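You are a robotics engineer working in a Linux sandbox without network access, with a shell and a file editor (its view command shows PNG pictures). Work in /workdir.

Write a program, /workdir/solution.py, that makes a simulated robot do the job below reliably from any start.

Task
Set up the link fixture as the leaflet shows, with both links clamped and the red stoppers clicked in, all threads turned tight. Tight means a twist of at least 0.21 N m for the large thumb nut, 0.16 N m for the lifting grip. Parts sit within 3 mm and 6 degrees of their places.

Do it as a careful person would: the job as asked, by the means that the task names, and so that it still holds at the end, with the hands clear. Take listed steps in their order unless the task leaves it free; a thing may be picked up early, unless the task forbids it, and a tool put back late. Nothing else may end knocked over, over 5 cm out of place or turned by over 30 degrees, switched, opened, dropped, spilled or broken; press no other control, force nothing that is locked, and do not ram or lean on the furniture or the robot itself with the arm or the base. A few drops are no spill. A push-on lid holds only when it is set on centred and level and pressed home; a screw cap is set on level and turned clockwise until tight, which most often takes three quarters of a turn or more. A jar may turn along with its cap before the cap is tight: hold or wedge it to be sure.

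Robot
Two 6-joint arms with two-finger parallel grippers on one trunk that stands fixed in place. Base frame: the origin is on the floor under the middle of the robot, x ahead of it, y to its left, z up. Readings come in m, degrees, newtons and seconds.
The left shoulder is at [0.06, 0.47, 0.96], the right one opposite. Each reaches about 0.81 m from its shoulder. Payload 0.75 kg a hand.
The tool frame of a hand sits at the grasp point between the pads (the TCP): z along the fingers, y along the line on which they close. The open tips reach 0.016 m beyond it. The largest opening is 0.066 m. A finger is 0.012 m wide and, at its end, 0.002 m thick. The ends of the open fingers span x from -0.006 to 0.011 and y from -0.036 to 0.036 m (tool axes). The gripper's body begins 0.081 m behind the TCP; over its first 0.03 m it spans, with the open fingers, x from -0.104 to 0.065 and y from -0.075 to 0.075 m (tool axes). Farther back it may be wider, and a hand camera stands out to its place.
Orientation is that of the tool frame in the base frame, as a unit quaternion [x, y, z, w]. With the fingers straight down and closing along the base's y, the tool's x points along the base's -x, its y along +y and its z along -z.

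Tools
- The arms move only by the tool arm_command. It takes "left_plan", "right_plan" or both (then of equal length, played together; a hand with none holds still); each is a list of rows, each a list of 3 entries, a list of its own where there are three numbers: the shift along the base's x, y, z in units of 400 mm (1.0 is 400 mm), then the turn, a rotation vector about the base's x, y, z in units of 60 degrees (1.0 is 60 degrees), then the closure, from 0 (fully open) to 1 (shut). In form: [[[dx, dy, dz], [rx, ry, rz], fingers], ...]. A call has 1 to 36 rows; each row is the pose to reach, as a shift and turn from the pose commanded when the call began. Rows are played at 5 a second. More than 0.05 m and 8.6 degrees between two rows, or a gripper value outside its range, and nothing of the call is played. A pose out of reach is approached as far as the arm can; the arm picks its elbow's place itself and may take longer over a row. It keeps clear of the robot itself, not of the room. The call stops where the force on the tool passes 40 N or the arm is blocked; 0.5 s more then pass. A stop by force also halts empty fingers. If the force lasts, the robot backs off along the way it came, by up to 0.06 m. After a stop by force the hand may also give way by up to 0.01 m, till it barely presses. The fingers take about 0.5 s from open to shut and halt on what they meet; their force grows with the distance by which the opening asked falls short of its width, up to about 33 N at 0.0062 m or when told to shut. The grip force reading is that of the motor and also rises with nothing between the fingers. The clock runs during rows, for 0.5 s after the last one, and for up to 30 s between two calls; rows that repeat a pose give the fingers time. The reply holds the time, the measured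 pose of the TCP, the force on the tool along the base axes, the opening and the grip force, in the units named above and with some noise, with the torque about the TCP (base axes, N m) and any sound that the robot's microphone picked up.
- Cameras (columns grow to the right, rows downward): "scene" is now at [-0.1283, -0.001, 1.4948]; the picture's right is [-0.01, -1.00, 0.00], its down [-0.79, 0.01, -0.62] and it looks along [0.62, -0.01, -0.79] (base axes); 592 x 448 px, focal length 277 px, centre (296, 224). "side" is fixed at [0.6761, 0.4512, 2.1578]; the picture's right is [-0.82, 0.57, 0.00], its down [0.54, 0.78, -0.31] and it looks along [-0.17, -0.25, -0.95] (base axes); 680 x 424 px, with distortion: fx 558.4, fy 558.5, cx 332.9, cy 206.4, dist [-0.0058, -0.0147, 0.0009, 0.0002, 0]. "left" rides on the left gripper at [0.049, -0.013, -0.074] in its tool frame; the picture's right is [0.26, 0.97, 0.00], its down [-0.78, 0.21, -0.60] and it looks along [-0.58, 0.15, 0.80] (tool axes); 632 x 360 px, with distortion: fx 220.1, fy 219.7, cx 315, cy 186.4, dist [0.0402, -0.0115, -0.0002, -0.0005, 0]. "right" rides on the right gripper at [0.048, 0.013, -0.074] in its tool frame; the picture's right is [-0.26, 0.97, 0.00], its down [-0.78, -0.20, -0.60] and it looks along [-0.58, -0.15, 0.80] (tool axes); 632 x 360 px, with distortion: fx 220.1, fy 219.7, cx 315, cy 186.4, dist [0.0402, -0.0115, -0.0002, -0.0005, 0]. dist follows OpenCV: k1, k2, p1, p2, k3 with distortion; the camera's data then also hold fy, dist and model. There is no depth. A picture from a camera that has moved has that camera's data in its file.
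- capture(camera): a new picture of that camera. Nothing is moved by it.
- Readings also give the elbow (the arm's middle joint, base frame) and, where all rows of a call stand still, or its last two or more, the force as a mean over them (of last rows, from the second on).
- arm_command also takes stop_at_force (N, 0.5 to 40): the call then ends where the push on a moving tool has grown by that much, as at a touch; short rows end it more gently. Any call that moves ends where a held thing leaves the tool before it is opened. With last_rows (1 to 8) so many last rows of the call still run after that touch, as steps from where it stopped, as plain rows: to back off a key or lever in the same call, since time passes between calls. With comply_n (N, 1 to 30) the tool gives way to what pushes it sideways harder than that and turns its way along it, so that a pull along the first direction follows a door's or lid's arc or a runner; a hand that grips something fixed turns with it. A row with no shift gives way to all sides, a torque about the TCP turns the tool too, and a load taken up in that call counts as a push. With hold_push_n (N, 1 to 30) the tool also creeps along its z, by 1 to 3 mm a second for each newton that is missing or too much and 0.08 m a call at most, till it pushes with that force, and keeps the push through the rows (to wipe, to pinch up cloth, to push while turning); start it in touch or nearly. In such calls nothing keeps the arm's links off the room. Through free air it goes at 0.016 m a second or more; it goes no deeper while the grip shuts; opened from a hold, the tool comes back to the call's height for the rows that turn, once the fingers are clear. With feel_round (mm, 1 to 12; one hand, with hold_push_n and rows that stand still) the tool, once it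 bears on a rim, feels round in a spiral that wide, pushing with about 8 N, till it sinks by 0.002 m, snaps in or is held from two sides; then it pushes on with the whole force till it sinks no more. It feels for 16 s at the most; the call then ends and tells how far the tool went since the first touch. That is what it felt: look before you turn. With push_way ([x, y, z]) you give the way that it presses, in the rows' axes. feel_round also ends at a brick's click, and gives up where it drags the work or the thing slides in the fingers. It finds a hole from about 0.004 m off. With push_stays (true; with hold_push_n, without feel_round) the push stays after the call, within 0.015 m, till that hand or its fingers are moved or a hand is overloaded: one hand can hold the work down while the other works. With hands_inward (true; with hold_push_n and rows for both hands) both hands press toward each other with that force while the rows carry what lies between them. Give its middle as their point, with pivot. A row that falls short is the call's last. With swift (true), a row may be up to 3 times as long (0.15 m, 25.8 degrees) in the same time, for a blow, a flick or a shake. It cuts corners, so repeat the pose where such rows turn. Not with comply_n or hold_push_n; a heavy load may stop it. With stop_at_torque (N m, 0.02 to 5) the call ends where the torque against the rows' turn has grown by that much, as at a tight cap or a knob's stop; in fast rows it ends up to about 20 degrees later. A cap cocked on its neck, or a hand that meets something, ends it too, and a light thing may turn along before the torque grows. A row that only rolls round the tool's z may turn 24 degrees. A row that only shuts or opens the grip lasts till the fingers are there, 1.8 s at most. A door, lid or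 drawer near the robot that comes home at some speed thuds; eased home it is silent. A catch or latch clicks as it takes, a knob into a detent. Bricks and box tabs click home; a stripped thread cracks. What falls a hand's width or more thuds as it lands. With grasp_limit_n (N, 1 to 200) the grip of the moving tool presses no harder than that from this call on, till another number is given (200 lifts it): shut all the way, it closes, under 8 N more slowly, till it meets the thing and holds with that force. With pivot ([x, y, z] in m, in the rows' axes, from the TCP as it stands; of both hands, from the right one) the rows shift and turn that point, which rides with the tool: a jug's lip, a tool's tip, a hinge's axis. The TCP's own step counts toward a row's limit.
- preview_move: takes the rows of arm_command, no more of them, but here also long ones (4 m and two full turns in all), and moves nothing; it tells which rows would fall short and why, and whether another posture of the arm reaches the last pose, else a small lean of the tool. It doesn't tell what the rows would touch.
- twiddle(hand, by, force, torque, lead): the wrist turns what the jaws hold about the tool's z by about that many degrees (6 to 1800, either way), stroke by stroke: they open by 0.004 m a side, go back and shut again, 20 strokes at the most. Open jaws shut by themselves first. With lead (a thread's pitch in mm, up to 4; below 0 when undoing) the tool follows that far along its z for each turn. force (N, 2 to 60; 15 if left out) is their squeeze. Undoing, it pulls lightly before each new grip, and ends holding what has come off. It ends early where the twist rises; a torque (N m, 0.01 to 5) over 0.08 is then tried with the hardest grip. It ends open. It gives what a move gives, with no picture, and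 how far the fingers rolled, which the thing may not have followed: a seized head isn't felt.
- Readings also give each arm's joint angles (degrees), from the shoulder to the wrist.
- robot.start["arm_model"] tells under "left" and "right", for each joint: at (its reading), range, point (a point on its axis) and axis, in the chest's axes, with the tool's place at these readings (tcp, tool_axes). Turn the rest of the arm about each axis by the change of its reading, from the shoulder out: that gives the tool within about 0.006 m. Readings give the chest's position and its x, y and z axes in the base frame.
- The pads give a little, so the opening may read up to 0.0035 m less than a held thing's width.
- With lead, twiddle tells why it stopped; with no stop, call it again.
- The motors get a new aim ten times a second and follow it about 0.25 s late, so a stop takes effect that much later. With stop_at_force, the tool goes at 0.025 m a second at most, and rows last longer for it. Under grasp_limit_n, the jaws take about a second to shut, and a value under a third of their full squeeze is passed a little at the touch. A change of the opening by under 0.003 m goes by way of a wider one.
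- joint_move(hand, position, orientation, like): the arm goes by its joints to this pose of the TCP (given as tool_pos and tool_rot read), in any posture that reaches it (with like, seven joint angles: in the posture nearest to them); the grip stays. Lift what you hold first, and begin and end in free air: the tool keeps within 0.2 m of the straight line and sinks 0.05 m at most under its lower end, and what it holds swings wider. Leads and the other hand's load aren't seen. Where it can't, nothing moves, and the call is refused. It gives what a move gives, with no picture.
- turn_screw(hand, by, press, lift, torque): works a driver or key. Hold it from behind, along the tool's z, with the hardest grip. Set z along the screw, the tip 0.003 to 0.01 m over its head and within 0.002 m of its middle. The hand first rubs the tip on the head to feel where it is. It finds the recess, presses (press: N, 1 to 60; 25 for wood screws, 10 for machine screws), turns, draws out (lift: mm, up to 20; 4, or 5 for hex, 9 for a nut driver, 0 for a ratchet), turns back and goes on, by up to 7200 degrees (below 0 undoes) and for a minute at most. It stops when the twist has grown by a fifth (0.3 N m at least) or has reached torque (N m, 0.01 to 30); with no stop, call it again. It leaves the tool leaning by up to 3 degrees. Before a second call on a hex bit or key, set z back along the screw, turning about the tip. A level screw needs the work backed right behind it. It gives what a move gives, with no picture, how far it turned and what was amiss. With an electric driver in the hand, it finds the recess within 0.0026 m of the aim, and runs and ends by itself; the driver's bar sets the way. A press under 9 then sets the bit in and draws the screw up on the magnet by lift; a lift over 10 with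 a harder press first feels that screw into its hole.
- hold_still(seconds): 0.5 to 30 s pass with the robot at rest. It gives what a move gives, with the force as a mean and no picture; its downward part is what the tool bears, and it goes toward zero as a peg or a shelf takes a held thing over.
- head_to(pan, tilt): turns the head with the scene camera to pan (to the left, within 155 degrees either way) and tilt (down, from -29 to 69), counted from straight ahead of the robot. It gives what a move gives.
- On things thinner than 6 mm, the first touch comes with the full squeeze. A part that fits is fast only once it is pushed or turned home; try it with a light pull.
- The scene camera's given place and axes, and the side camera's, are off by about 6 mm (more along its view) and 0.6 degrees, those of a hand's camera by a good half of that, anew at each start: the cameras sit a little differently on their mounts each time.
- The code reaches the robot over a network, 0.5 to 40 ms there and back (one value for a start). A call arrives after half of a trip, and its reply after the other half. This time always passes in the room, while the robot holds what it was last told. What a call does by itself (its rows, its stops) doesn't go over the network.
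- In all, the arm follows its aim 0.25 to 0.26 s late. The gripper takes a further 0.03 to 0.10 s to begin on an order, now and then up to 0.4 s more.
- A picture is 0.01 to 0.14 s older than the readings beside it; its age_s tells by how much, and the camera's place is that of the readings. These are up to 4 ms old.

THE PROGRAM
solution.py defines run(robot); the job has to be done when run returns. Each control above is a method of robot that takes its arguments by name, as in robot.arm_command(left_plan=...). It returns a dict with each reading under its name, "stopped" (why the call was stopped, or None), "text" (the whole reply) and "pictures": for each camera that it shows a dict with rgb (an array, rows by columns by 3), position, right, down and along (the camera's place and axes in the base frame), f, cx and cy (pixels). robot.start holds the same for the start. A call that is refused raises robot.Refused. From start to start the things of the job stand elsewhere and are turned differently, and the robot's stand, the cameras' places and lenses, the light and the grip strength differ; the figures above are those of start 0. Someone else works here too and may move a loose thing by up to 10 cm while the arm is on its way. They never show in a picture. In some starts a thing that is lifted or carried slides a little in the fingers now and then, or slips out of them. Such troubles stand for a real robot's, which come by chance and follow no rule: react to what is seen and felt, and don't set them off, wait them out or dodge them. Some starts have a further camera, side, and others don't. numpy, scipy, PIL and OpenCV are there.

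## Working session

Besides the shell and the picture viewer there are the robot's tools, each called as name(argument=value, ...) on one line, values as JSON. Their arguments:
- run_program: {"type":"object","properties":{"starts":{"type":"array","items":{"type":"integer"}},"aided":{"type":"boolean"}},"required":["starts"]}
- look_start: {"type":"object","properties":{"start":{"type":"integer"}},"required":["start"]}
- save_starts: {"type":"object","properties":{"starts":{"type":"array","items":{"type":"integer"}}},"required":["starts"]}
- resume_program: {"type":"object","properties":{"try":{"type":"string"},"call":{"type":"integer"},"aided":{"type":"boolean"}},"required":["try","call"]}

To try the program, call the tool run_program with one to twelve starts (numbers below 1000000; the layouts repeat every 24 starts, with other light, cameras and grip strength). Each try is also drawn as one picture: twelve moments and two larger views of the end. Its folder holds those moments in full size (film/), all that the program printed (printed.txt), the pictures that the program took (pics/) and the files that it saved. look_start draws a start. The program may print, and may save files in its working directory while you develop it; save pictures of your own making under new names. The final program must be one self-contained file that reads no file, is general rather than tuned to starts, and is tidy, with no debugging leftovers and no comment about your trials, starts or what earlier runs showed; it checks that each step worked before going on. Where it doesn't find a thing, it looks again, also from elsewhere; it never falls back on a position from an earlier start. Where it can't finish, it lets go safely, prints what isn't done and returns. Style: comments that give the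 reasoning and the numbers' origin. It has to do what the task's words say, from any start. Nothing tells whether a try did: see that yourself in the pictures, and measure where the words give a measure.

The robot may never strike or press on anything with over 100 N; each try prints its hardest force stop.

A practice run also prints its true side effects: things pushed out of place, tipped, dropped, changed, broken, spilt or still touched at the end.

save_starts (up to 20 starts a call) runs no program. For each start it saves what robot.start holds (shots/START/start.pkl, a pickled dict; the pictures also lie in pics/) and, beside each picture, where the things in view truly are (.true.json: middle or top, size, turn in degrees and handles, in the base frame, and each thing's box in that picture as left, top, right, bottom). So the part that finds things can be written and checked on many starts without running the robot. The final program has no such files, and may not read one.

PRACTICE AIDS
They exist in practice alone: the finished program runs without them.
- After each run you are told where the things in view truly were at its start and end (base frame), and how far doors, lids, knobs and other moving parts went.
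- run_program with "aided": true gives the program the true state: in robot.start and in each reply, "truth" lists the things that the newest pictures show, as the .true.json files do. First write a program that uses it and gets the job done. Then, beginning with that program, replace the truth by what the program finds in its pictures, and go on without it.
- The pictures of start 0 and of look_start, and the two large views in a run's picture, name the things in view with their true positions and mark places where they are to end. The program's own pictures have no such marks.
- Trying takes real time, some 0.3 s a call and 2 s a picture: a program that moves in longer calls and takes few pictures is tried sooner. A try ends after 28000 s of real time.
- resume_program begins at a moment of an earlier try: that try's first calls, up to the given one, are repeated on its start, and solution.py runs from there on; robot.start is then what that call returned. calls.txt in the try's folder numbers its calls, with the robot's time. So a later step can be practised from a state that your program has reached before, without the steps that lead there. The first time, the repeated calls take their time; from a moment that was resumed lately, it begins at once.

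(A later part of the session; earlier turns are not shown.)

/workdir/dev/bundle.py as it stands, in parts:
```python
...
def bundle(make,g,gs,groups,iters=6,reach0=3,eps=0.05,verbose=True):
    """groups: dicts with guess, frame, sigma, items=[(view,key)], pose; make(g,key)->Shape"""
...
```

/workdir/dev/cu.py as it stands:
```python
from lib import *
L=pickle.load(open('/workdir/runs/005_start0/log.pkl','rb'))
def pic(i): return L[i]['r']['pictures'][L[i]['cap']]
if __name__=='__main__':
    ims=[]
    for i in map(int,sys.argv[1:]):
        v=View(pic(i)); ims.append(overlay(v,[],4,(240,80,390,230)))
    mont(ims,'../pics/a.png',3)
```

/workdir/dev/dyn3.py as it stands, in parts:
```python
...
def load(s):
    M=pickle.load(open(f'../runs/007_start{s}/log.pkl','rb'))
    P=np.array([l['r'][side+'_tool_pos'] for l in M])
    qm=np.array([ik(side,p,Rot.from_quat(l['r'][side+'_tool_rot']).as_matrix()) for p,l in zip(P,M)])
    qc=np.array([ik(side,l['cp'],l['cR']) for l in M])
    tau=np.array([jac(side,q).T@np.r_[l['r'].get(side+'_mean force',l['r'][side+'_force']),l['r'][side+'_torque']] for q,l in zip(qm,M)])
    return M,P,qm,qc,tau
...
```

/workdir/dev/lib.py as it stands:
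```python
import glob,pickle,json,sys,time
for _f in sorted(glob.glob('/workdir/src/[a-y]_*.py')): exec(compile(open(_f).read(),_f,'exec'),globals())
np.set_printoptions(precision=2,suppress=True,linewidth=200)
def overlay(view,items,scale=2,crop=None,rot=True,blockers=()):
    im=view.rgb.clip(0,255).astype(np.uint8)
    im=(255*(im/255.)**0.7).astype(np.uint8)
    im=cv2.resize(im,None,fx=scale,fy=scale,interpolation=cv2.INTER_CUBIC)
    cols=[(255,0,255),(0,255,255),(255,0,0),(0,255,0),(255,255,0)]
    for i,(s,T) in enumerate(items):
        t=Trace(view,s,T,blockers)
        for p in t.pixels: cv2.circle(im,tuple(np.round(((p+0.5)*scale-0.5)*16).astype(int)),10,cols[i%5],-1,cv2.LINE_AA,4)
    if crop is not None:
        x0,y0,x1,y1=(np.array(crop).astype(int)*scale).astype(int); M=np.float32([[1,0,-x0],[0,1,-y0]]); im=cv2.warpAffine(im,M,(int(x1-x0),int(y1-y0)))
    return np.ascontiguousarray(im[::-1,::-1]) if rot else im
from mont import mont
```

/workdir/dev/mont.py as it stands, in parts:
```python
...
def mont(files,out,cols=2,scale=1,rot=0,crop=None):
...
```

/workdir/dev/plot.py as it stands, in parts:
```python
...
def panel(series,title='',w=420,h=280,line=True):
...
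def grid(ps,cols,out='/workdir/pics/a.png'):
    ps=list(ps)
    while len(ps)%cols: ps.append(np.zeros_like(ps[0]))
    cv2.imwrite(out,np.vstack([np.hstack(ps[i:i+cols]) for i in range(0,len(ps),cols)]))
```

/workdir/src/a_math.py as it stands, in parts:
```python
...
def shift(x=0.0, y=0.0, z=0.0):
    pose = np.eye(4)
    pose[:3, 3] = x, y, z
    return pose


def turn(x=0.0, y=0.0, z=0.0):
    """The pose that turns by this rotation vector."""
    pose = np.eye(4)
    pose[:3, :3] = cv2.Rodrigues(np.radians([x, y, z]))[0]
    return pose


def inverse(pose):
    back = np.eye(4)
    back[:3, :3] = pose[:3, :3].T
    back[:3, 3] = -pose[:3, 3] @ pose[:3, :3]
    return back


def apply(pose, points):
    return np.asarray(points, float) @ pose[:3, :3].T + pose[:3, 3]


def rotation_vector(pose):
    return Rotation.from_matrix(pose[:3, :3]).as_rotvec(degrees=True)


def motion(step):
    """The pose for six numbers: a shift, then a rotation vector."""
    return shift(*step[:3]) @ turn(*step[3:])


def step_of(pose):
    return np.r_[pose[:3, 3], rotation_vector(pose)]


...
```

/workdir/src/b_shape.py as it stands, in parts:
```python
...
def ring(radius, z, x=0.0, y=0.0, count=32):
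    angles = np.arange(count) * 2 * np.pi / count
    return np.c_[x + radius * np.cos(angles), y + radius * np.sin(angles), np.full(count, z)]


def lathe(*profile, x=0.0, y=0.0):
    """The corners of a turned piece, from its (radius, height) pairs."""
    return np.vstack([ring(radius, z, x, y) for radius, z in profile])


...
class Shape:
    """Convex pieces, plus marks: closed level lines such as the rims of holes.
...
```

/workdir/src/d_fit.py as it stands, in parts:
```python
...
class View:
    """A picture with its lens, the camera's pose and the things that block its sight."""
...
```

View /workdir/pics/a.png

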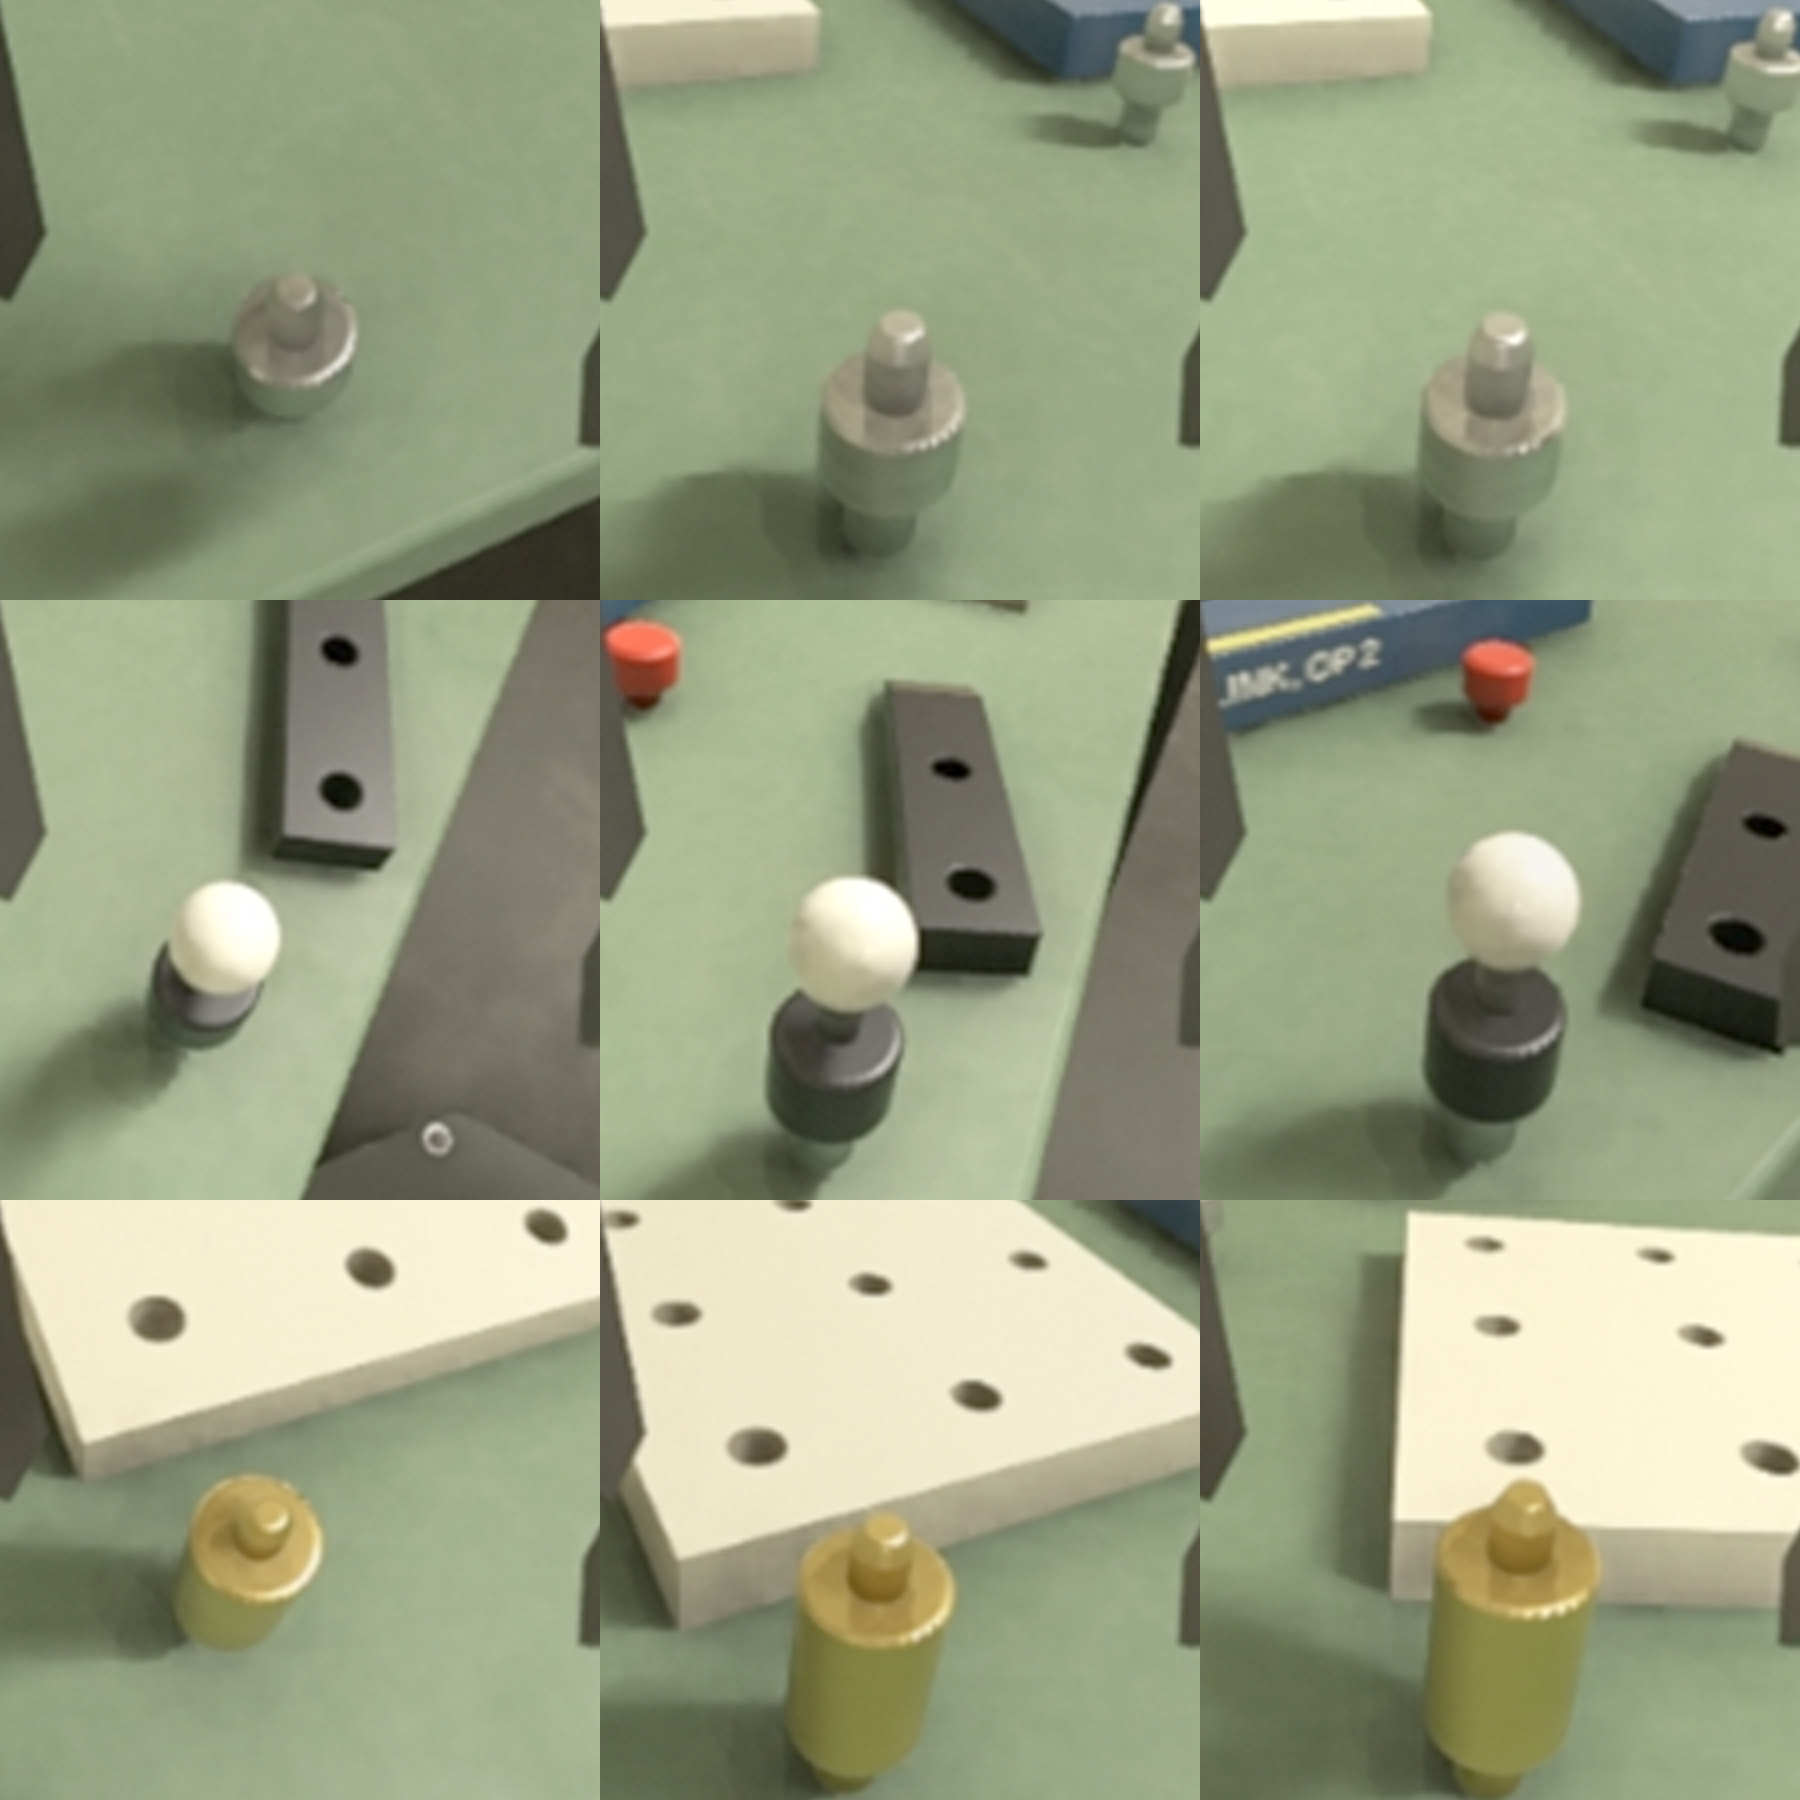

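```bash
cd /workdir/dev; export OMP_NUM_THREADS=1 OPENBLAS_NUM_THREADS=1; python - <<'E'
from cu import *
ims=[overlay(View(pic(i)),[],2,(195,40,435,280)) for i in (30,32,34,39,41,43)]+[overlay(View(pic(i)),[],4,(255,100,375,220)) for i in (49,55,57,63,65,71,73,79,81)]
mont(ims,'../pics/a.png',4,0.85)
E
```

```text
(no output)
```

View /workdir/pics/a.png

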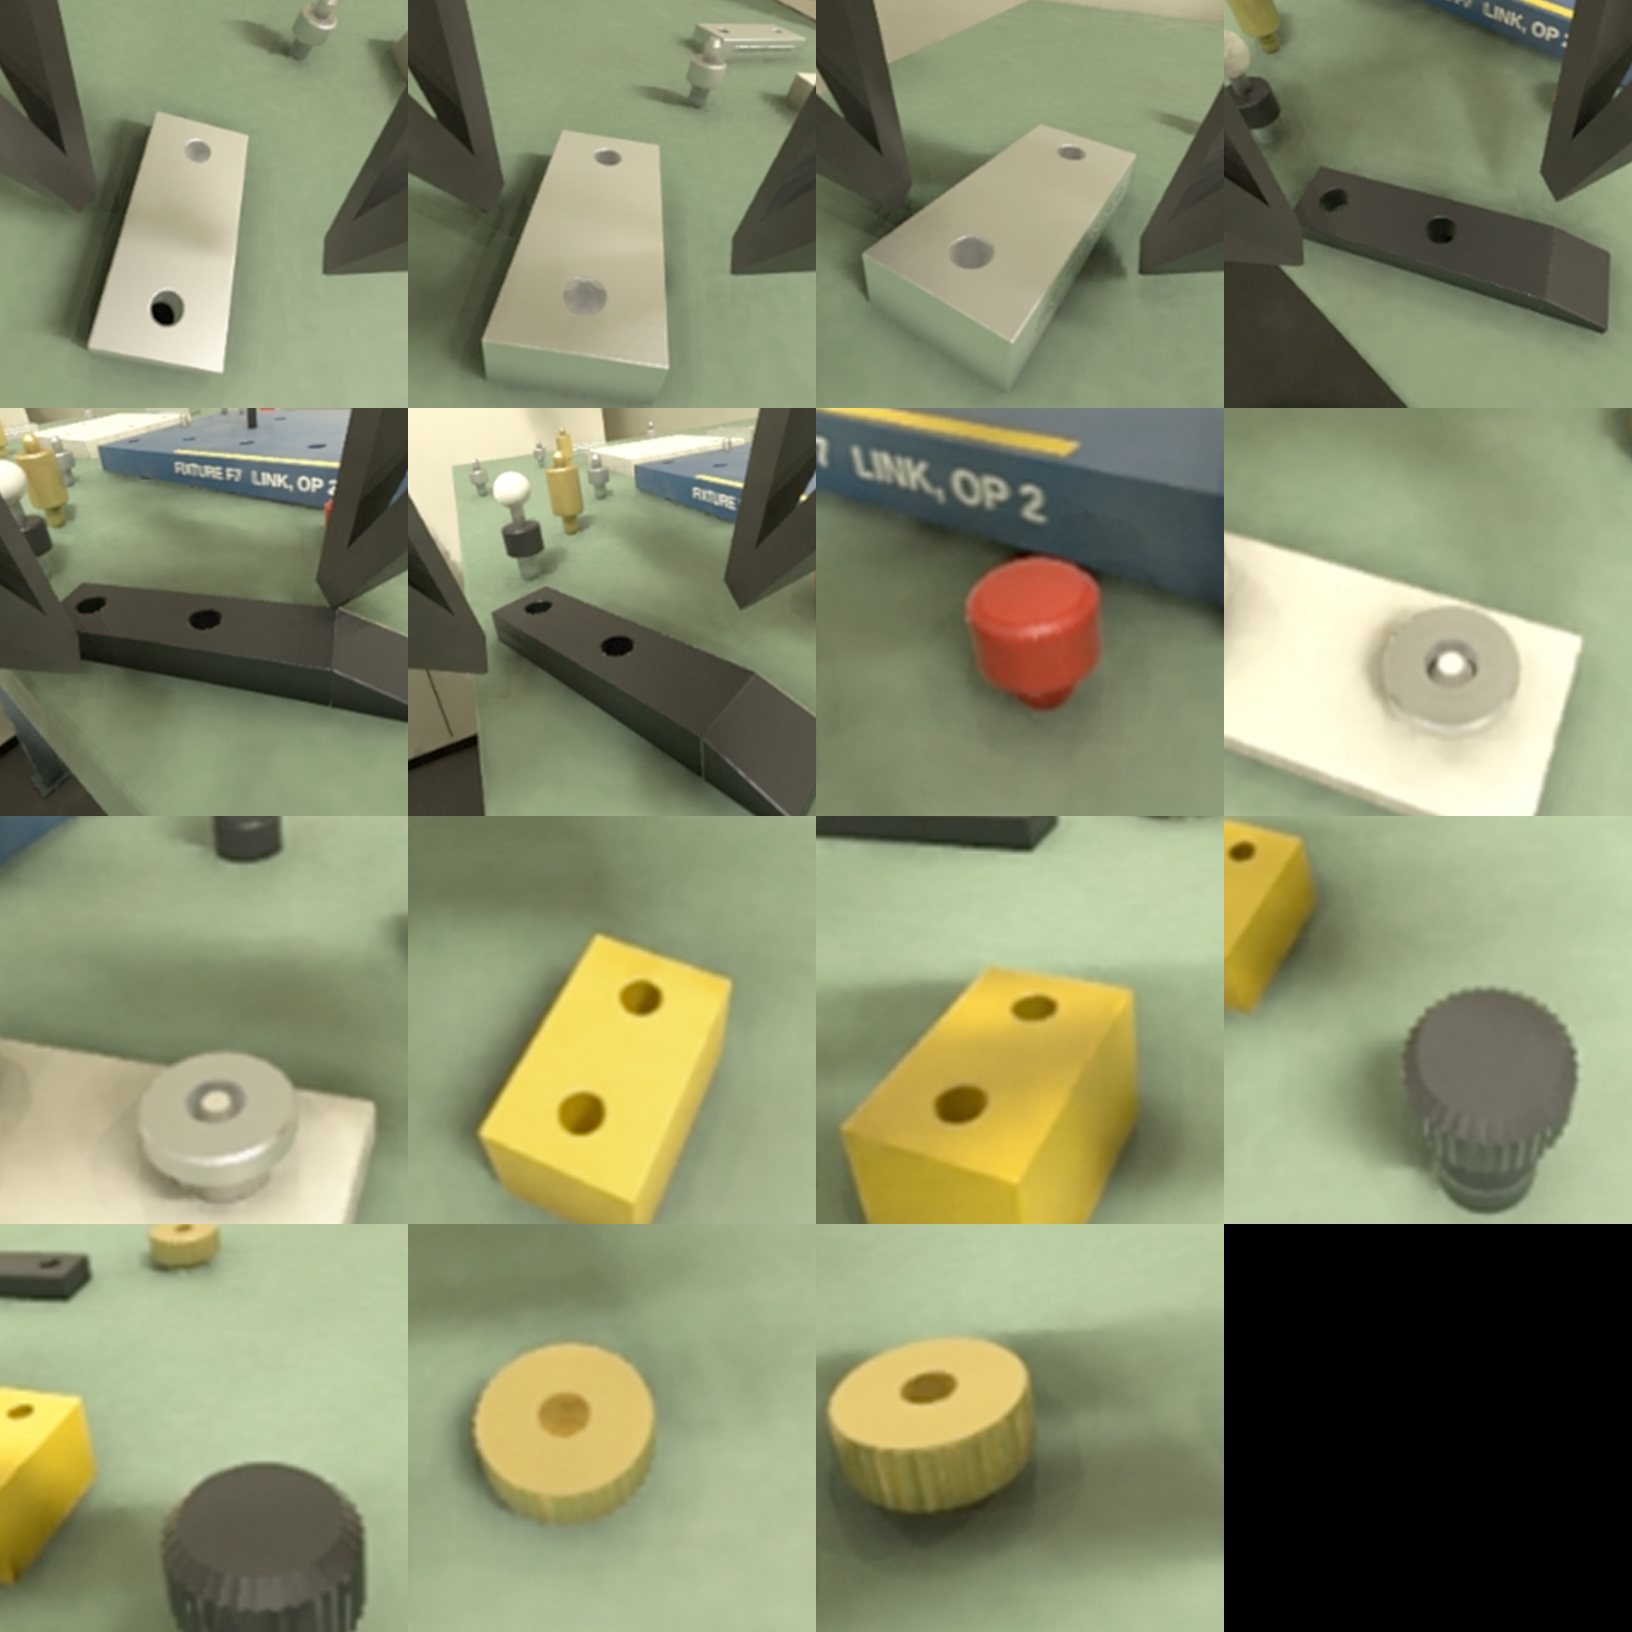

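```bash
cd /workdir/dev; export OMP_NUM_THREADS=1 OPENBLAS_NUM_THREADS=1; cat > ../src/c_hand.py <<'E'
# ----------------------------------------------------------------------------
# The gripper, in its tool frame. The finger's corners were triangulated from
# the hand cameras at several openings; y counts from the finger's inner tip.
# ----------------------------------------------------------------------------

FINGER_TIP = [(8.8, 0.1, 16.3), (-1.3, 0.1, 14.85), (8.8, 0.43, 16.3), (-1.3, 0.43, 14.85)]
FINGER_WAIST = [(-20.3, 5.4, -38.7), (19.3, 5.7, -38.7), (19.3, 26.4, -38.7), (-14, 26.4, -38.7)]
FINGER_KNEE = [(x, y, z) for y in (6.3, 29) for x, z in
               ((20, -41), (24, -44.5), (27, -48), (28, -52), (26.5, -57), (12, -81), (-32, -81))]


def both_fingers(pieces, gap):
    return [(np.array(piece) + (0, gap / 2, 0)) * (1, side, 1)
            for piece in pieces for side in (1, -1)]


def finger_outline(gap):
    """The fingers' straight outer edges, by which a hand's camera is located."""
    shape = Shape(both_fingers([FINGER_TIP + FINGER_WAIST], gap))
    x, _, z = shape.points.T
    shape.lengths[(z < -38) | ((z < -23) & (x > 6))] = 0  # these run into or behind the knee
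    shape.sharp[:] = False
    return shape


def finger_bulk(gap):
    pieces = [FINGER_TIP + FINGER_WAIST, FINGER_WAIST + FINGER_KNEE]
    return Shape(both_fingers(pieces, gap), spacing=100)


E
cat > common.py <<'E'
from bundle import *
def tool(r,side):
    T=shift(*np.array(r[side+'_tool_pos'])*1000); T[:3,:3]=Rotation.from_quat(r[side+'_tool_rot']).as_matrix(); return T
MOUNT={'left':motion([48.5,-13,-74,-31.15,-23.95,72.45]),'right':motion([48.5,13,-74,-25.65,-33.38,100.82])}
def mount_of(s,side):
    d=pickle.load(open(f'/workdir/shots/{s}/start.pkl','rb')); v=View(d['pictures'][side]); read=inverse(tool(d,side))@v.pose
    v.pose=MOUNT[side]; S=finger_outline(65.85)
    f=max([Fit(S,[v],np.eye(4),shift(*v.pose[:3,3]),[4,4,4,.2,.1,.2],start=shift(x,y,z),reaches=(12,8,6,4,3,2,1,1)) for x,y,z in((0,0,0),(0,2,0),(0,-2,0),(0,0,5))],key=lambda f:f.seen)
    return read,inverse(f.pose)@MOUNT[side]
def hand_view(pic,m,gap):
    v=View(pic); v.tool=v.pose@inverse(m[0]); v.pose=v.tool@m[1]; v.blockers=[(finger_bulk(gap),v.tool)]; return v
E
cat > plate2.py <<'E'
from common import *
def plate(g,k=0):
    L,W,H,r,px,py1,py2,sx,sy,hx,hy,bx,by,yx0,yx1,yy,tx,tr,th,sr,tc,gx,gy,gr,gh,dx,dy1,dy2,dr,dh,dc,yz=g
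    holes=[(px,py1),(px,py2),(px,-py1),(px,-py2),(hx,hy),(hx,-hy),(bx,by)]
    return Shape([box(L,W,-H,0)]+[lathe((tr,-1),(tr,th-tc),(tr-1.2,th),x=tx,y=y) for y in (hy,-hy)]+[lathe((gr,-1),(gr,gh-tc),(gr-1.2,gh),x=gx,y=y) for y in (gy,-gy)]+[lathe((dr,-1),(dr,dh-dc),(dr-1.2,dh),x=dx,y=y) for y in (dy1,dy2)],
      [ring(r,0,x,y,24) for x,y in holes]+[ring(sr,0,sx,y,24) for y in (sy,-sy)]+[np.array([(yx0,-yy,yz),(yx1,-yy,yz),(yx1,yy,yz),(yx0,yy,yz)])],spacing=2.5)
g0=np.array([160,296,20,5,-43,79,25,-58,126,38,52,58,-124,-75,-69,60,1,4,52.,4.5,2,0,127,4,12,57.5,104,126,3,10,2,0.2])
if __name__=='__main__':
  D=pickle.load(open('plate1.pkl','rb')); M={(s,side):mount_of(s,side) for s in (5,9,17) for side in MOUNT}
  groups=[]
  for d in D:
    v=hand_view(d['pic'],M[d['s'],d['side']],d['r'][d['side']+'_finger_gap']*1000)
    P=v.pose@inverse(View(d['pic']).pose)@d['pose']
    groups.append(dict(guess=P,frame=P,sigma=[50,50,50,10,10,10],items=[(v,0)],pose=P,d=d))
  print(np.sort([d['match'] for d in D])[::8])
  use=[G for G in groups if G['d']['match']>0.4][::2]
  g=bundle(plate,g0,[1,.001]+[2]*30,use,iters=6,reach0=3)
  S=plate(g); ims=[]
  for G in groups:
    v=G['items'][0][0]; f=Fit(S,[v],G['guess'],G['frame'],G['sigma'],reaches=(4,3,2,2,1.4,1,.8,.8)); d=G['d']
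    d.update(pose=f.pose,match=f.match,seen=f.seen,info=f.information,tool=v.tool,cam=v.pose); del d['pic']
  pickle.dump(D,open('plate2.pkl','wb'))
  near=sorted(use,key=lambda G:np.linalg.norm(G['items'][0][0].pose[:3,3]-apply(G['pose'],[0,130,0])))
  mont([overlay(G['items'][0][0],[(S,G['d']['pose'])],3,(130,0,500,250)) for G in near[:2]],'../pics/a.png',2,0.8)
E
time python plate2.py
```

```text
[0.28 0.35 0.38 0.4  0.41 0.44 0.46 0.47 0.48 0.49 0.5  0.5  0.52 0.53 0.53 0.54 0.55 0.55 0.56 0.57 0.57 0.58 0.59 0.59 0.6  0.6  0.61 0.62 0.64 0.65]
g [159.61, 296.0, 18.99, 5.04, -42.93, 78.97, 25.01, -57.76, 126.96, 38.0, 52.04, 57.93, -122.07, -74.54, -70.1, 60.32, 0.2, 3.57, 55.59, 4.98, 2.73, 0.08, 127.06, 4.02, 11.36, 56.22, 102.96, 124.8, 2.28, 12.2, 1.55, -0.06] 
sd [0.04 0.   0.06 0.01 0.02 0.02 0.02 0.03 0.03 0.03 0.01 0.04 0.03 0.03 0.06 0.06 0.03 0.01 0.06 0.02 0.09 0.04 0.01 0.01 0.06 0.11 0.06 0.06 0.04 0.23 0.34 0.06] rms 0.279 match 0.56 last 0.55
real	1m57.133s
user	1m54.206s
sys	0m2.510s
```

View /workdir/pics/a.png

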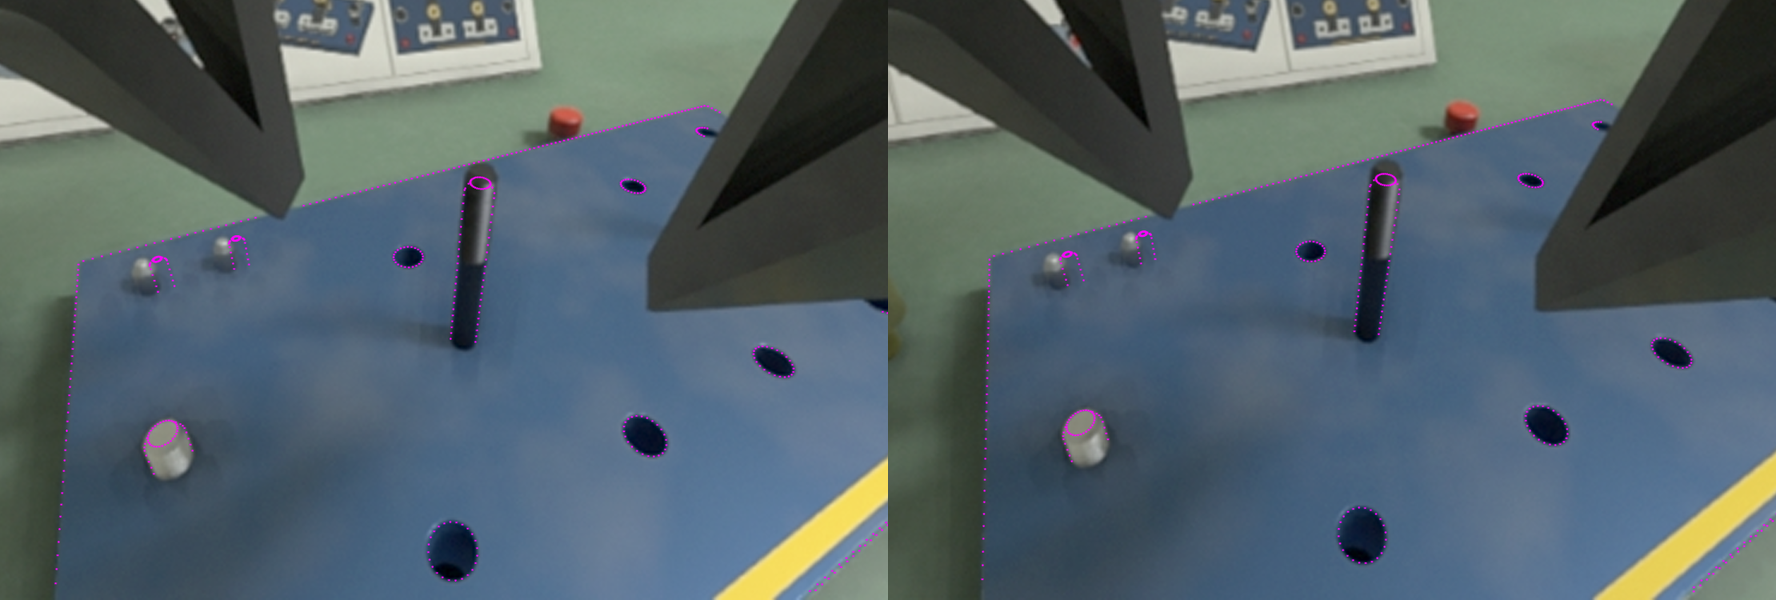

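```bash
cd /workdir/dev; export OMP_NUM_THREADS=1 OPENBLAS_NUM_THREADS=1; python - <<'E'
s=open('plate2.py').read()
import re
s=re.sub(r"g0=np.array\(.*\)","g0=np.array([160,296,19.5,5,-43,79,25,-58,127,38,52,58,-122,-74.5,-69.5,60,0,3.7,58.,5,2.5,0,127,4,11.5,58,107,129,3,9,3,0.2])",s)
s=s.replace("[1,.001]+[2]*30","[1,.001,1,0,.3,0,0,.3,0,.3,0,0,0,1,1,1,0,1,2,0,1,0,0,1,1,2,2,2,1,2,1,0]")
open('plate2.py','w').write(s)
E
time python plate2.py
cat > err1.py <<'E'
from common import *
from scipy.optimize import least_squares
D=pickle.load(open('plate2.pkl','rb'))
for s in (5,9,17):
  for side in MOUNT:
    d=[x for x in D if x['s']==s and x['side']==side and x['match']>0.4]
    # true tool = plate @ inv(pose) @ read tool
    def res(x,full=False):
        P=shift(x[0],x[1],760)@turn(z=x[2]); r=[]
        for e in d:
            T=P@inverse(e['pose'])@e['tool']; M=shift(*x[9:12])@e['tool']@motion(x[3:9])
            r.append(np.r_[T[:3,3]-M[:3,3],rotation_vector(T@inverse(M))])
        r=np.array(r)
        return r if full else np.r_[(r*[1,1,1,3,3,3]).ravel(),x[9:11]*10]
    o=least_squares(res,np.r_[545,15,np.zeros(10)],loss='soft_l1'); r=res(o.x,True)
    print(s,side,len(d),o.x,'\n   mad',1.5*np.median(abs(r[:22]),0),'max',abs(r).max(0))
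E
python err1.py
```

```text
[0.28 0.35 0.38 0.4  0.41 0.44 0.46 0.47 0.48 0.49 0.5  0.5  0.52 0.53 0.53 0.54 0.55 0.55 0.56 0.57 0.57 0.58 0.59 0.59 0.6  0.6  0.61 0.62 0.64 0.65]
g [159.89, 296.0, 19.57, 5.0, -43.07, 79.0, 25.0, -57.98, 127.0, 38.05, 52.0, 58.0, -122.0, -72.35, -72.34, 60.07, 0.0, 3.61, 60.0, 5.0, 2.53, 0.0, 127.0, 4.03, 11.43, 57.91, 107.11, 129.14, 3.12, 10.32, 3.81, 0.2] 
sd [0.02 0.   0.05 0.01 0.03 0.03 0.01 0.01 0.41 0.01 0.03 0.07 0.01 0.04 0.08 0.05 0.04 0.03 0.08 0.37] rms 0.26 match 0.67 last 0.11
5 left 40 [548.6   20.25   0.96   1.65  -1.18  -0.55  -2.46   1.02   5.21  -0.    -0.    -7.07] 
   mad [0.84 0.95 1.26 0.26 2.03 0.98] max [ 8.18 24.83 16.41  8.22  2.92  1.17]
5 right 40 [550.46  15.65  -0.59   0.47   1.3   -1.19   1.61  -0.13  -4.66   0.    -0.    -4.53] 
   mad [0.47 0.75 0.81 0.84 0.22 0.64] max [17.92  5.3  22.75  1.69 10.83  0.85]
9 left 40 [550.88  18.71   0.88  -1.28  -2.89   0.18  -1.81   0.61  -0.05   0.    -0.    -4.76] 
   mad [1.07 0.75 0.68 0.24 1.34 0.83] max [17.78  2.88 19.54  1.3   6.49  1.33]
9 right 40 [554.    19.51   0.86  -3.4   -2.44   3.83  -1.48  -2.42   1.79   0.     0.     2.54] 
   mad [1.82 1.24 1.2  0.2  1.29 0.73] max [3.83 4.6  1.71 1.18 2.47 1.41]
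17 left 39 [548.08  14.24   0.41  -0.75   1.11   0.51  -0.38   3.03   2.25  -0.    -0.    -8.43] 
   mad [0.86 0.91 2.9  1.19 1.74 0.3 ] max [ 2.89 27.89 18.2   8.23  2.52  1.11]
17 right 39 [547.21  24.26  -0.3   -0.94   1.97  -3.79   0.33   1.39   1.83  -0.     0.   -10.6 ] 
   mad [0.77 0.86 0.5  0.41 0.9  0.13] max [76.8  39.59 46.69 11.03 20.3   0.74]
real	1m23.445s
user	1m20.914s
sys	0m2.152s
```

View /workdir/pics/a.png

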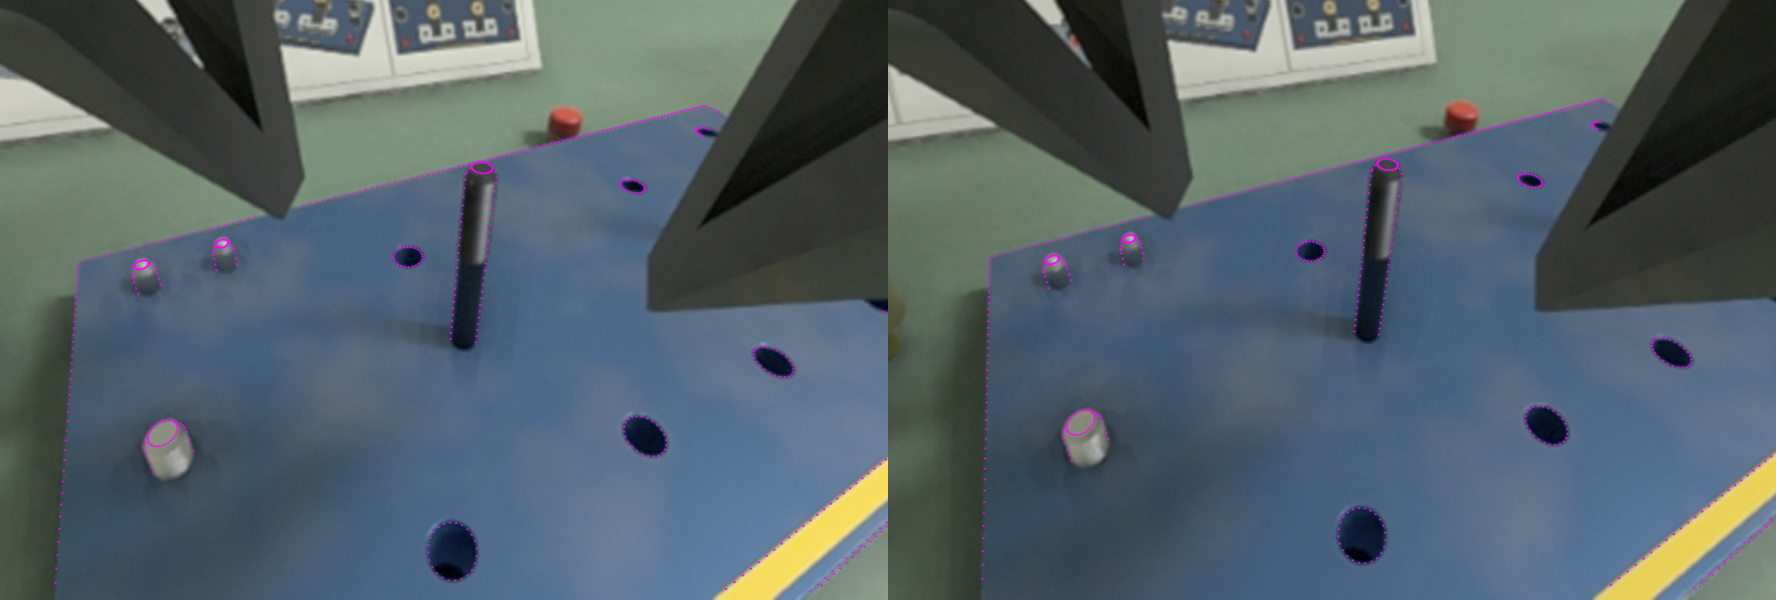

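```bash
cd /workdir/dev; export OMP_NUM_THREADS=1 OPENBLAS_NUM_THREADS=1; cat > err2.py <<'E'
from common import *
from plot import *
D=pickle.load(open('plate2.pkl','rb')); ps=[]
for s,side,c in ((5,'left',(549,17)),(5,'right',(549,17)),(9,'right',(550,17)),(17,'left',(548,17))):
    d=[x for x in D if x['s']==s and x['side']==side]
    P=shift(*c,760)
    q=np.array([e['r'][side+'_joint angles'] for e in d]); E=np.array([step_of(inverse(e['tool'])@P@inverse(e['pose'])@e['tool']) for e in d]); m=np.array([e['match'] for e in d])
    k=m>0.55
    if s==5 and side=='left': print(np.c_[q[:,[0,1,3,4,5,6]],E,m][k])
    for j in (4,5,6): ps.append(panel([(q[k,j],E[k,i]) for i in (3,4,5)],f'{s} {side} q{j}',line=False,h=220))
grid(ps,3)
E
python err2.py
```

```text
[[ 35.6   41.5   60.     1.7   57.8  -36.7   -0.15  -2.06   6.72  -1.1    2.14   6.25   0.83]
 [ 40.3   39.1   64.7    0.3   74.4   12.8   -0.9    0.25   5.44  -2.87   0.46   5.58   0.8 ]
 [ 37.2   13.1   96.6    3.    63.2   19.3   -2.18  -4.74  -1.75  -3.55   1.53   5.1    0.67]
 [ 51.4   45.2   50.3   -5.7   66.    53.5    1.94  -0.81   6.88  -2.39  -1.54   6.09   0.75]
 [ 35.4   35.    64.2    0.6   81.3    3.2   -1.59  -1.14   5.12  -3.19   0.99   4.99   0.74]
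 [ 43.9   39.2   49.     0.4   85.1   23.3    0.48  -0.55   6.22  -3.12  -0.31   5.15   0.7 ]
 [ 42.1   33.2   70.4   -1.1   73.1   32.9   -0.11  -0.29   5.76  -2.85  -0.84   5.67   0.74]
 [ 49.6   38.8   53.    -5.2   73.2   33.9    0.96  -1.2    6.47  -2.87  -0.76   5.76   0.74]
 [ 34.5   38.6   50.9    5.9   80.9  -43.4   -0.34   0.43   6.31  -1.05   2.74   5.25   0.75]
 [ 56.5   37.8   55.7   -2.2   66.9   34.3    2.13  -0.18   8.32  -2.89  -0.64   6.1    0.73]
 [ 43.3   42.    52.1    2.7   80.3   19.4    0.36  -0.19   6.93  -3.15  -0.1    5.36   0.72]
 [ 31.4   36.7   55.9    1.3   87.4    0.8  -17.09 -22.18  -9.39  -8.95   6.13   4.94   0.6 ]
 [ 56.2   36.8   55.4   -2.9   76.    37.8    1.4    0.01   7.95  -3.06  -1.17   5.74   0.76]
 [ 31.8   45.2   45.5    5.4   79.8  -29.3   -0.58  -0.35   6.19  -1.64   2.37   5.25   0.72]
 [ 50.6   41.9   52.    -1.    84.4   41.2    0.33  -0.19   6.84  -3.11  -1.52   5.28   0.76]
 [ 39.9   42.7   61.     5.7   61.3    8.3    1.69  -1.04   7.49  -2.59   0.7    6.1    0.73]
 [ 44.    24.1   77.2   -1.1   70.5    5.7    0.83  -0.57   7.59  -3.1    0.43   5.91   0.76]
 [ 38.2   23.4   83.5    4.2   66.3  -32.     0.39   0.86   6.72  -1.64   2.31   5.97   0.66]
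 [ 41.6   26.6   73.5    0.3   77.7   35.4    0.67   0.87   7.32  -2.71  -1.32   5.53   0.71]
 [ 39.8   33.8   66.8    2.1   74.   -22.4    0.13   0.71   6.77  -2.18   1.91   5.67   0.73]
 [ 36.1   40.9   52.7    2.    81.   -45.4   -0.28   1.12   5.44  -1.04   2.82   5.25   0.72]
 [ 38.2   42.3   46.9   -0.4   78.6  -27.3   -0.21  -0.54   5.81  -1.86   2.14   5.42   0.78]
 [ 39.1   42.7   69.2    1.7   44.8   -1.9    2.02  -2.98   7.36  -1.76   0.96   6.83   0.74]
 [ 39.2   42.5   69.4    1.7   44.7   -1.9    2.13  -3.11   7.42  -1.8    0.98   6.83   0.74]
 [ 39.2   42.5   69.4    0.9   44.9   -1.7    1.93  -3.05   7.19  -1.84   1.     6.84   0.75]
 [ 38.9   42.5   69.5    0.3   45.8   -2.3    1.51  -3.05   7.3   -1.85   1.     6.8    0.76]
 [ 38.3   42.3   70.2   -0.9   47.4   -3.5    1.13  -2.48   6.86  -1.87   1.07   6.74   0.76]
 [ 38.4   42.3   70.1   -0.6   46.8   -2.8    1.11  -2.61   6.86  -1.84   1.     6.76   0.77]
 [ 38.6   42.2   70.     0.    46.4   -2.7    1.48  -2.83   6.88  -1.88   1.01   6.76   0.75]
 [ 38.9   42.2   69.5    0.8   46.    -2.2    2.13  -2.31   7.12  -1.81   1.08   6.8    0.75]
 [ 39.2   42.2   69.3    1.5   45.4   -1.7    2.05  -2.9    7.36  -1.83   0.99   6.8    0.74]
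 [ 39.5   42.2   69.1    2.    44.8   -1.     2.29  -2.96   7.61  -1.89   0.96   6.8    0.74]
 [ 39.8   42.2   69.     2.4   43.8   -0.4    2.36  -3.28   7.75  -1.85   0.91   6.8    0.74]
 [ 40.1   42.2   68.7    3.2   43.3    0.     2.49  -3.35   7.68  -1.78   0.95   6.83   0.75]
 [ 40.4   42.4   68.5    3.8   42.5    0.8    2.78  -2.95   7.66  -1.74   0.94   6.85   0.76]
 [ 40.5   42.6   68.3    3.6   42.5    1.     2.75  -3.31   7.6   -1.74   0.93   6.86   0.75]
 [ 40.2   42.6   68.5    3.1   43.     0.     2.46  -3.05   7.57  -1.78   0.95   6.84   0.74]
 [ 39.8   42.6   68.5    2.6   44.1   -0.8    2.3   -3.03   7.68  -1.87   0.96   6.8    0.74]
 [ 39.7   42.6   68.8    1.6   44.2   -0.8    2.11  -2.99   7.69  -1.88   0.94   6.82   0.74]]
```

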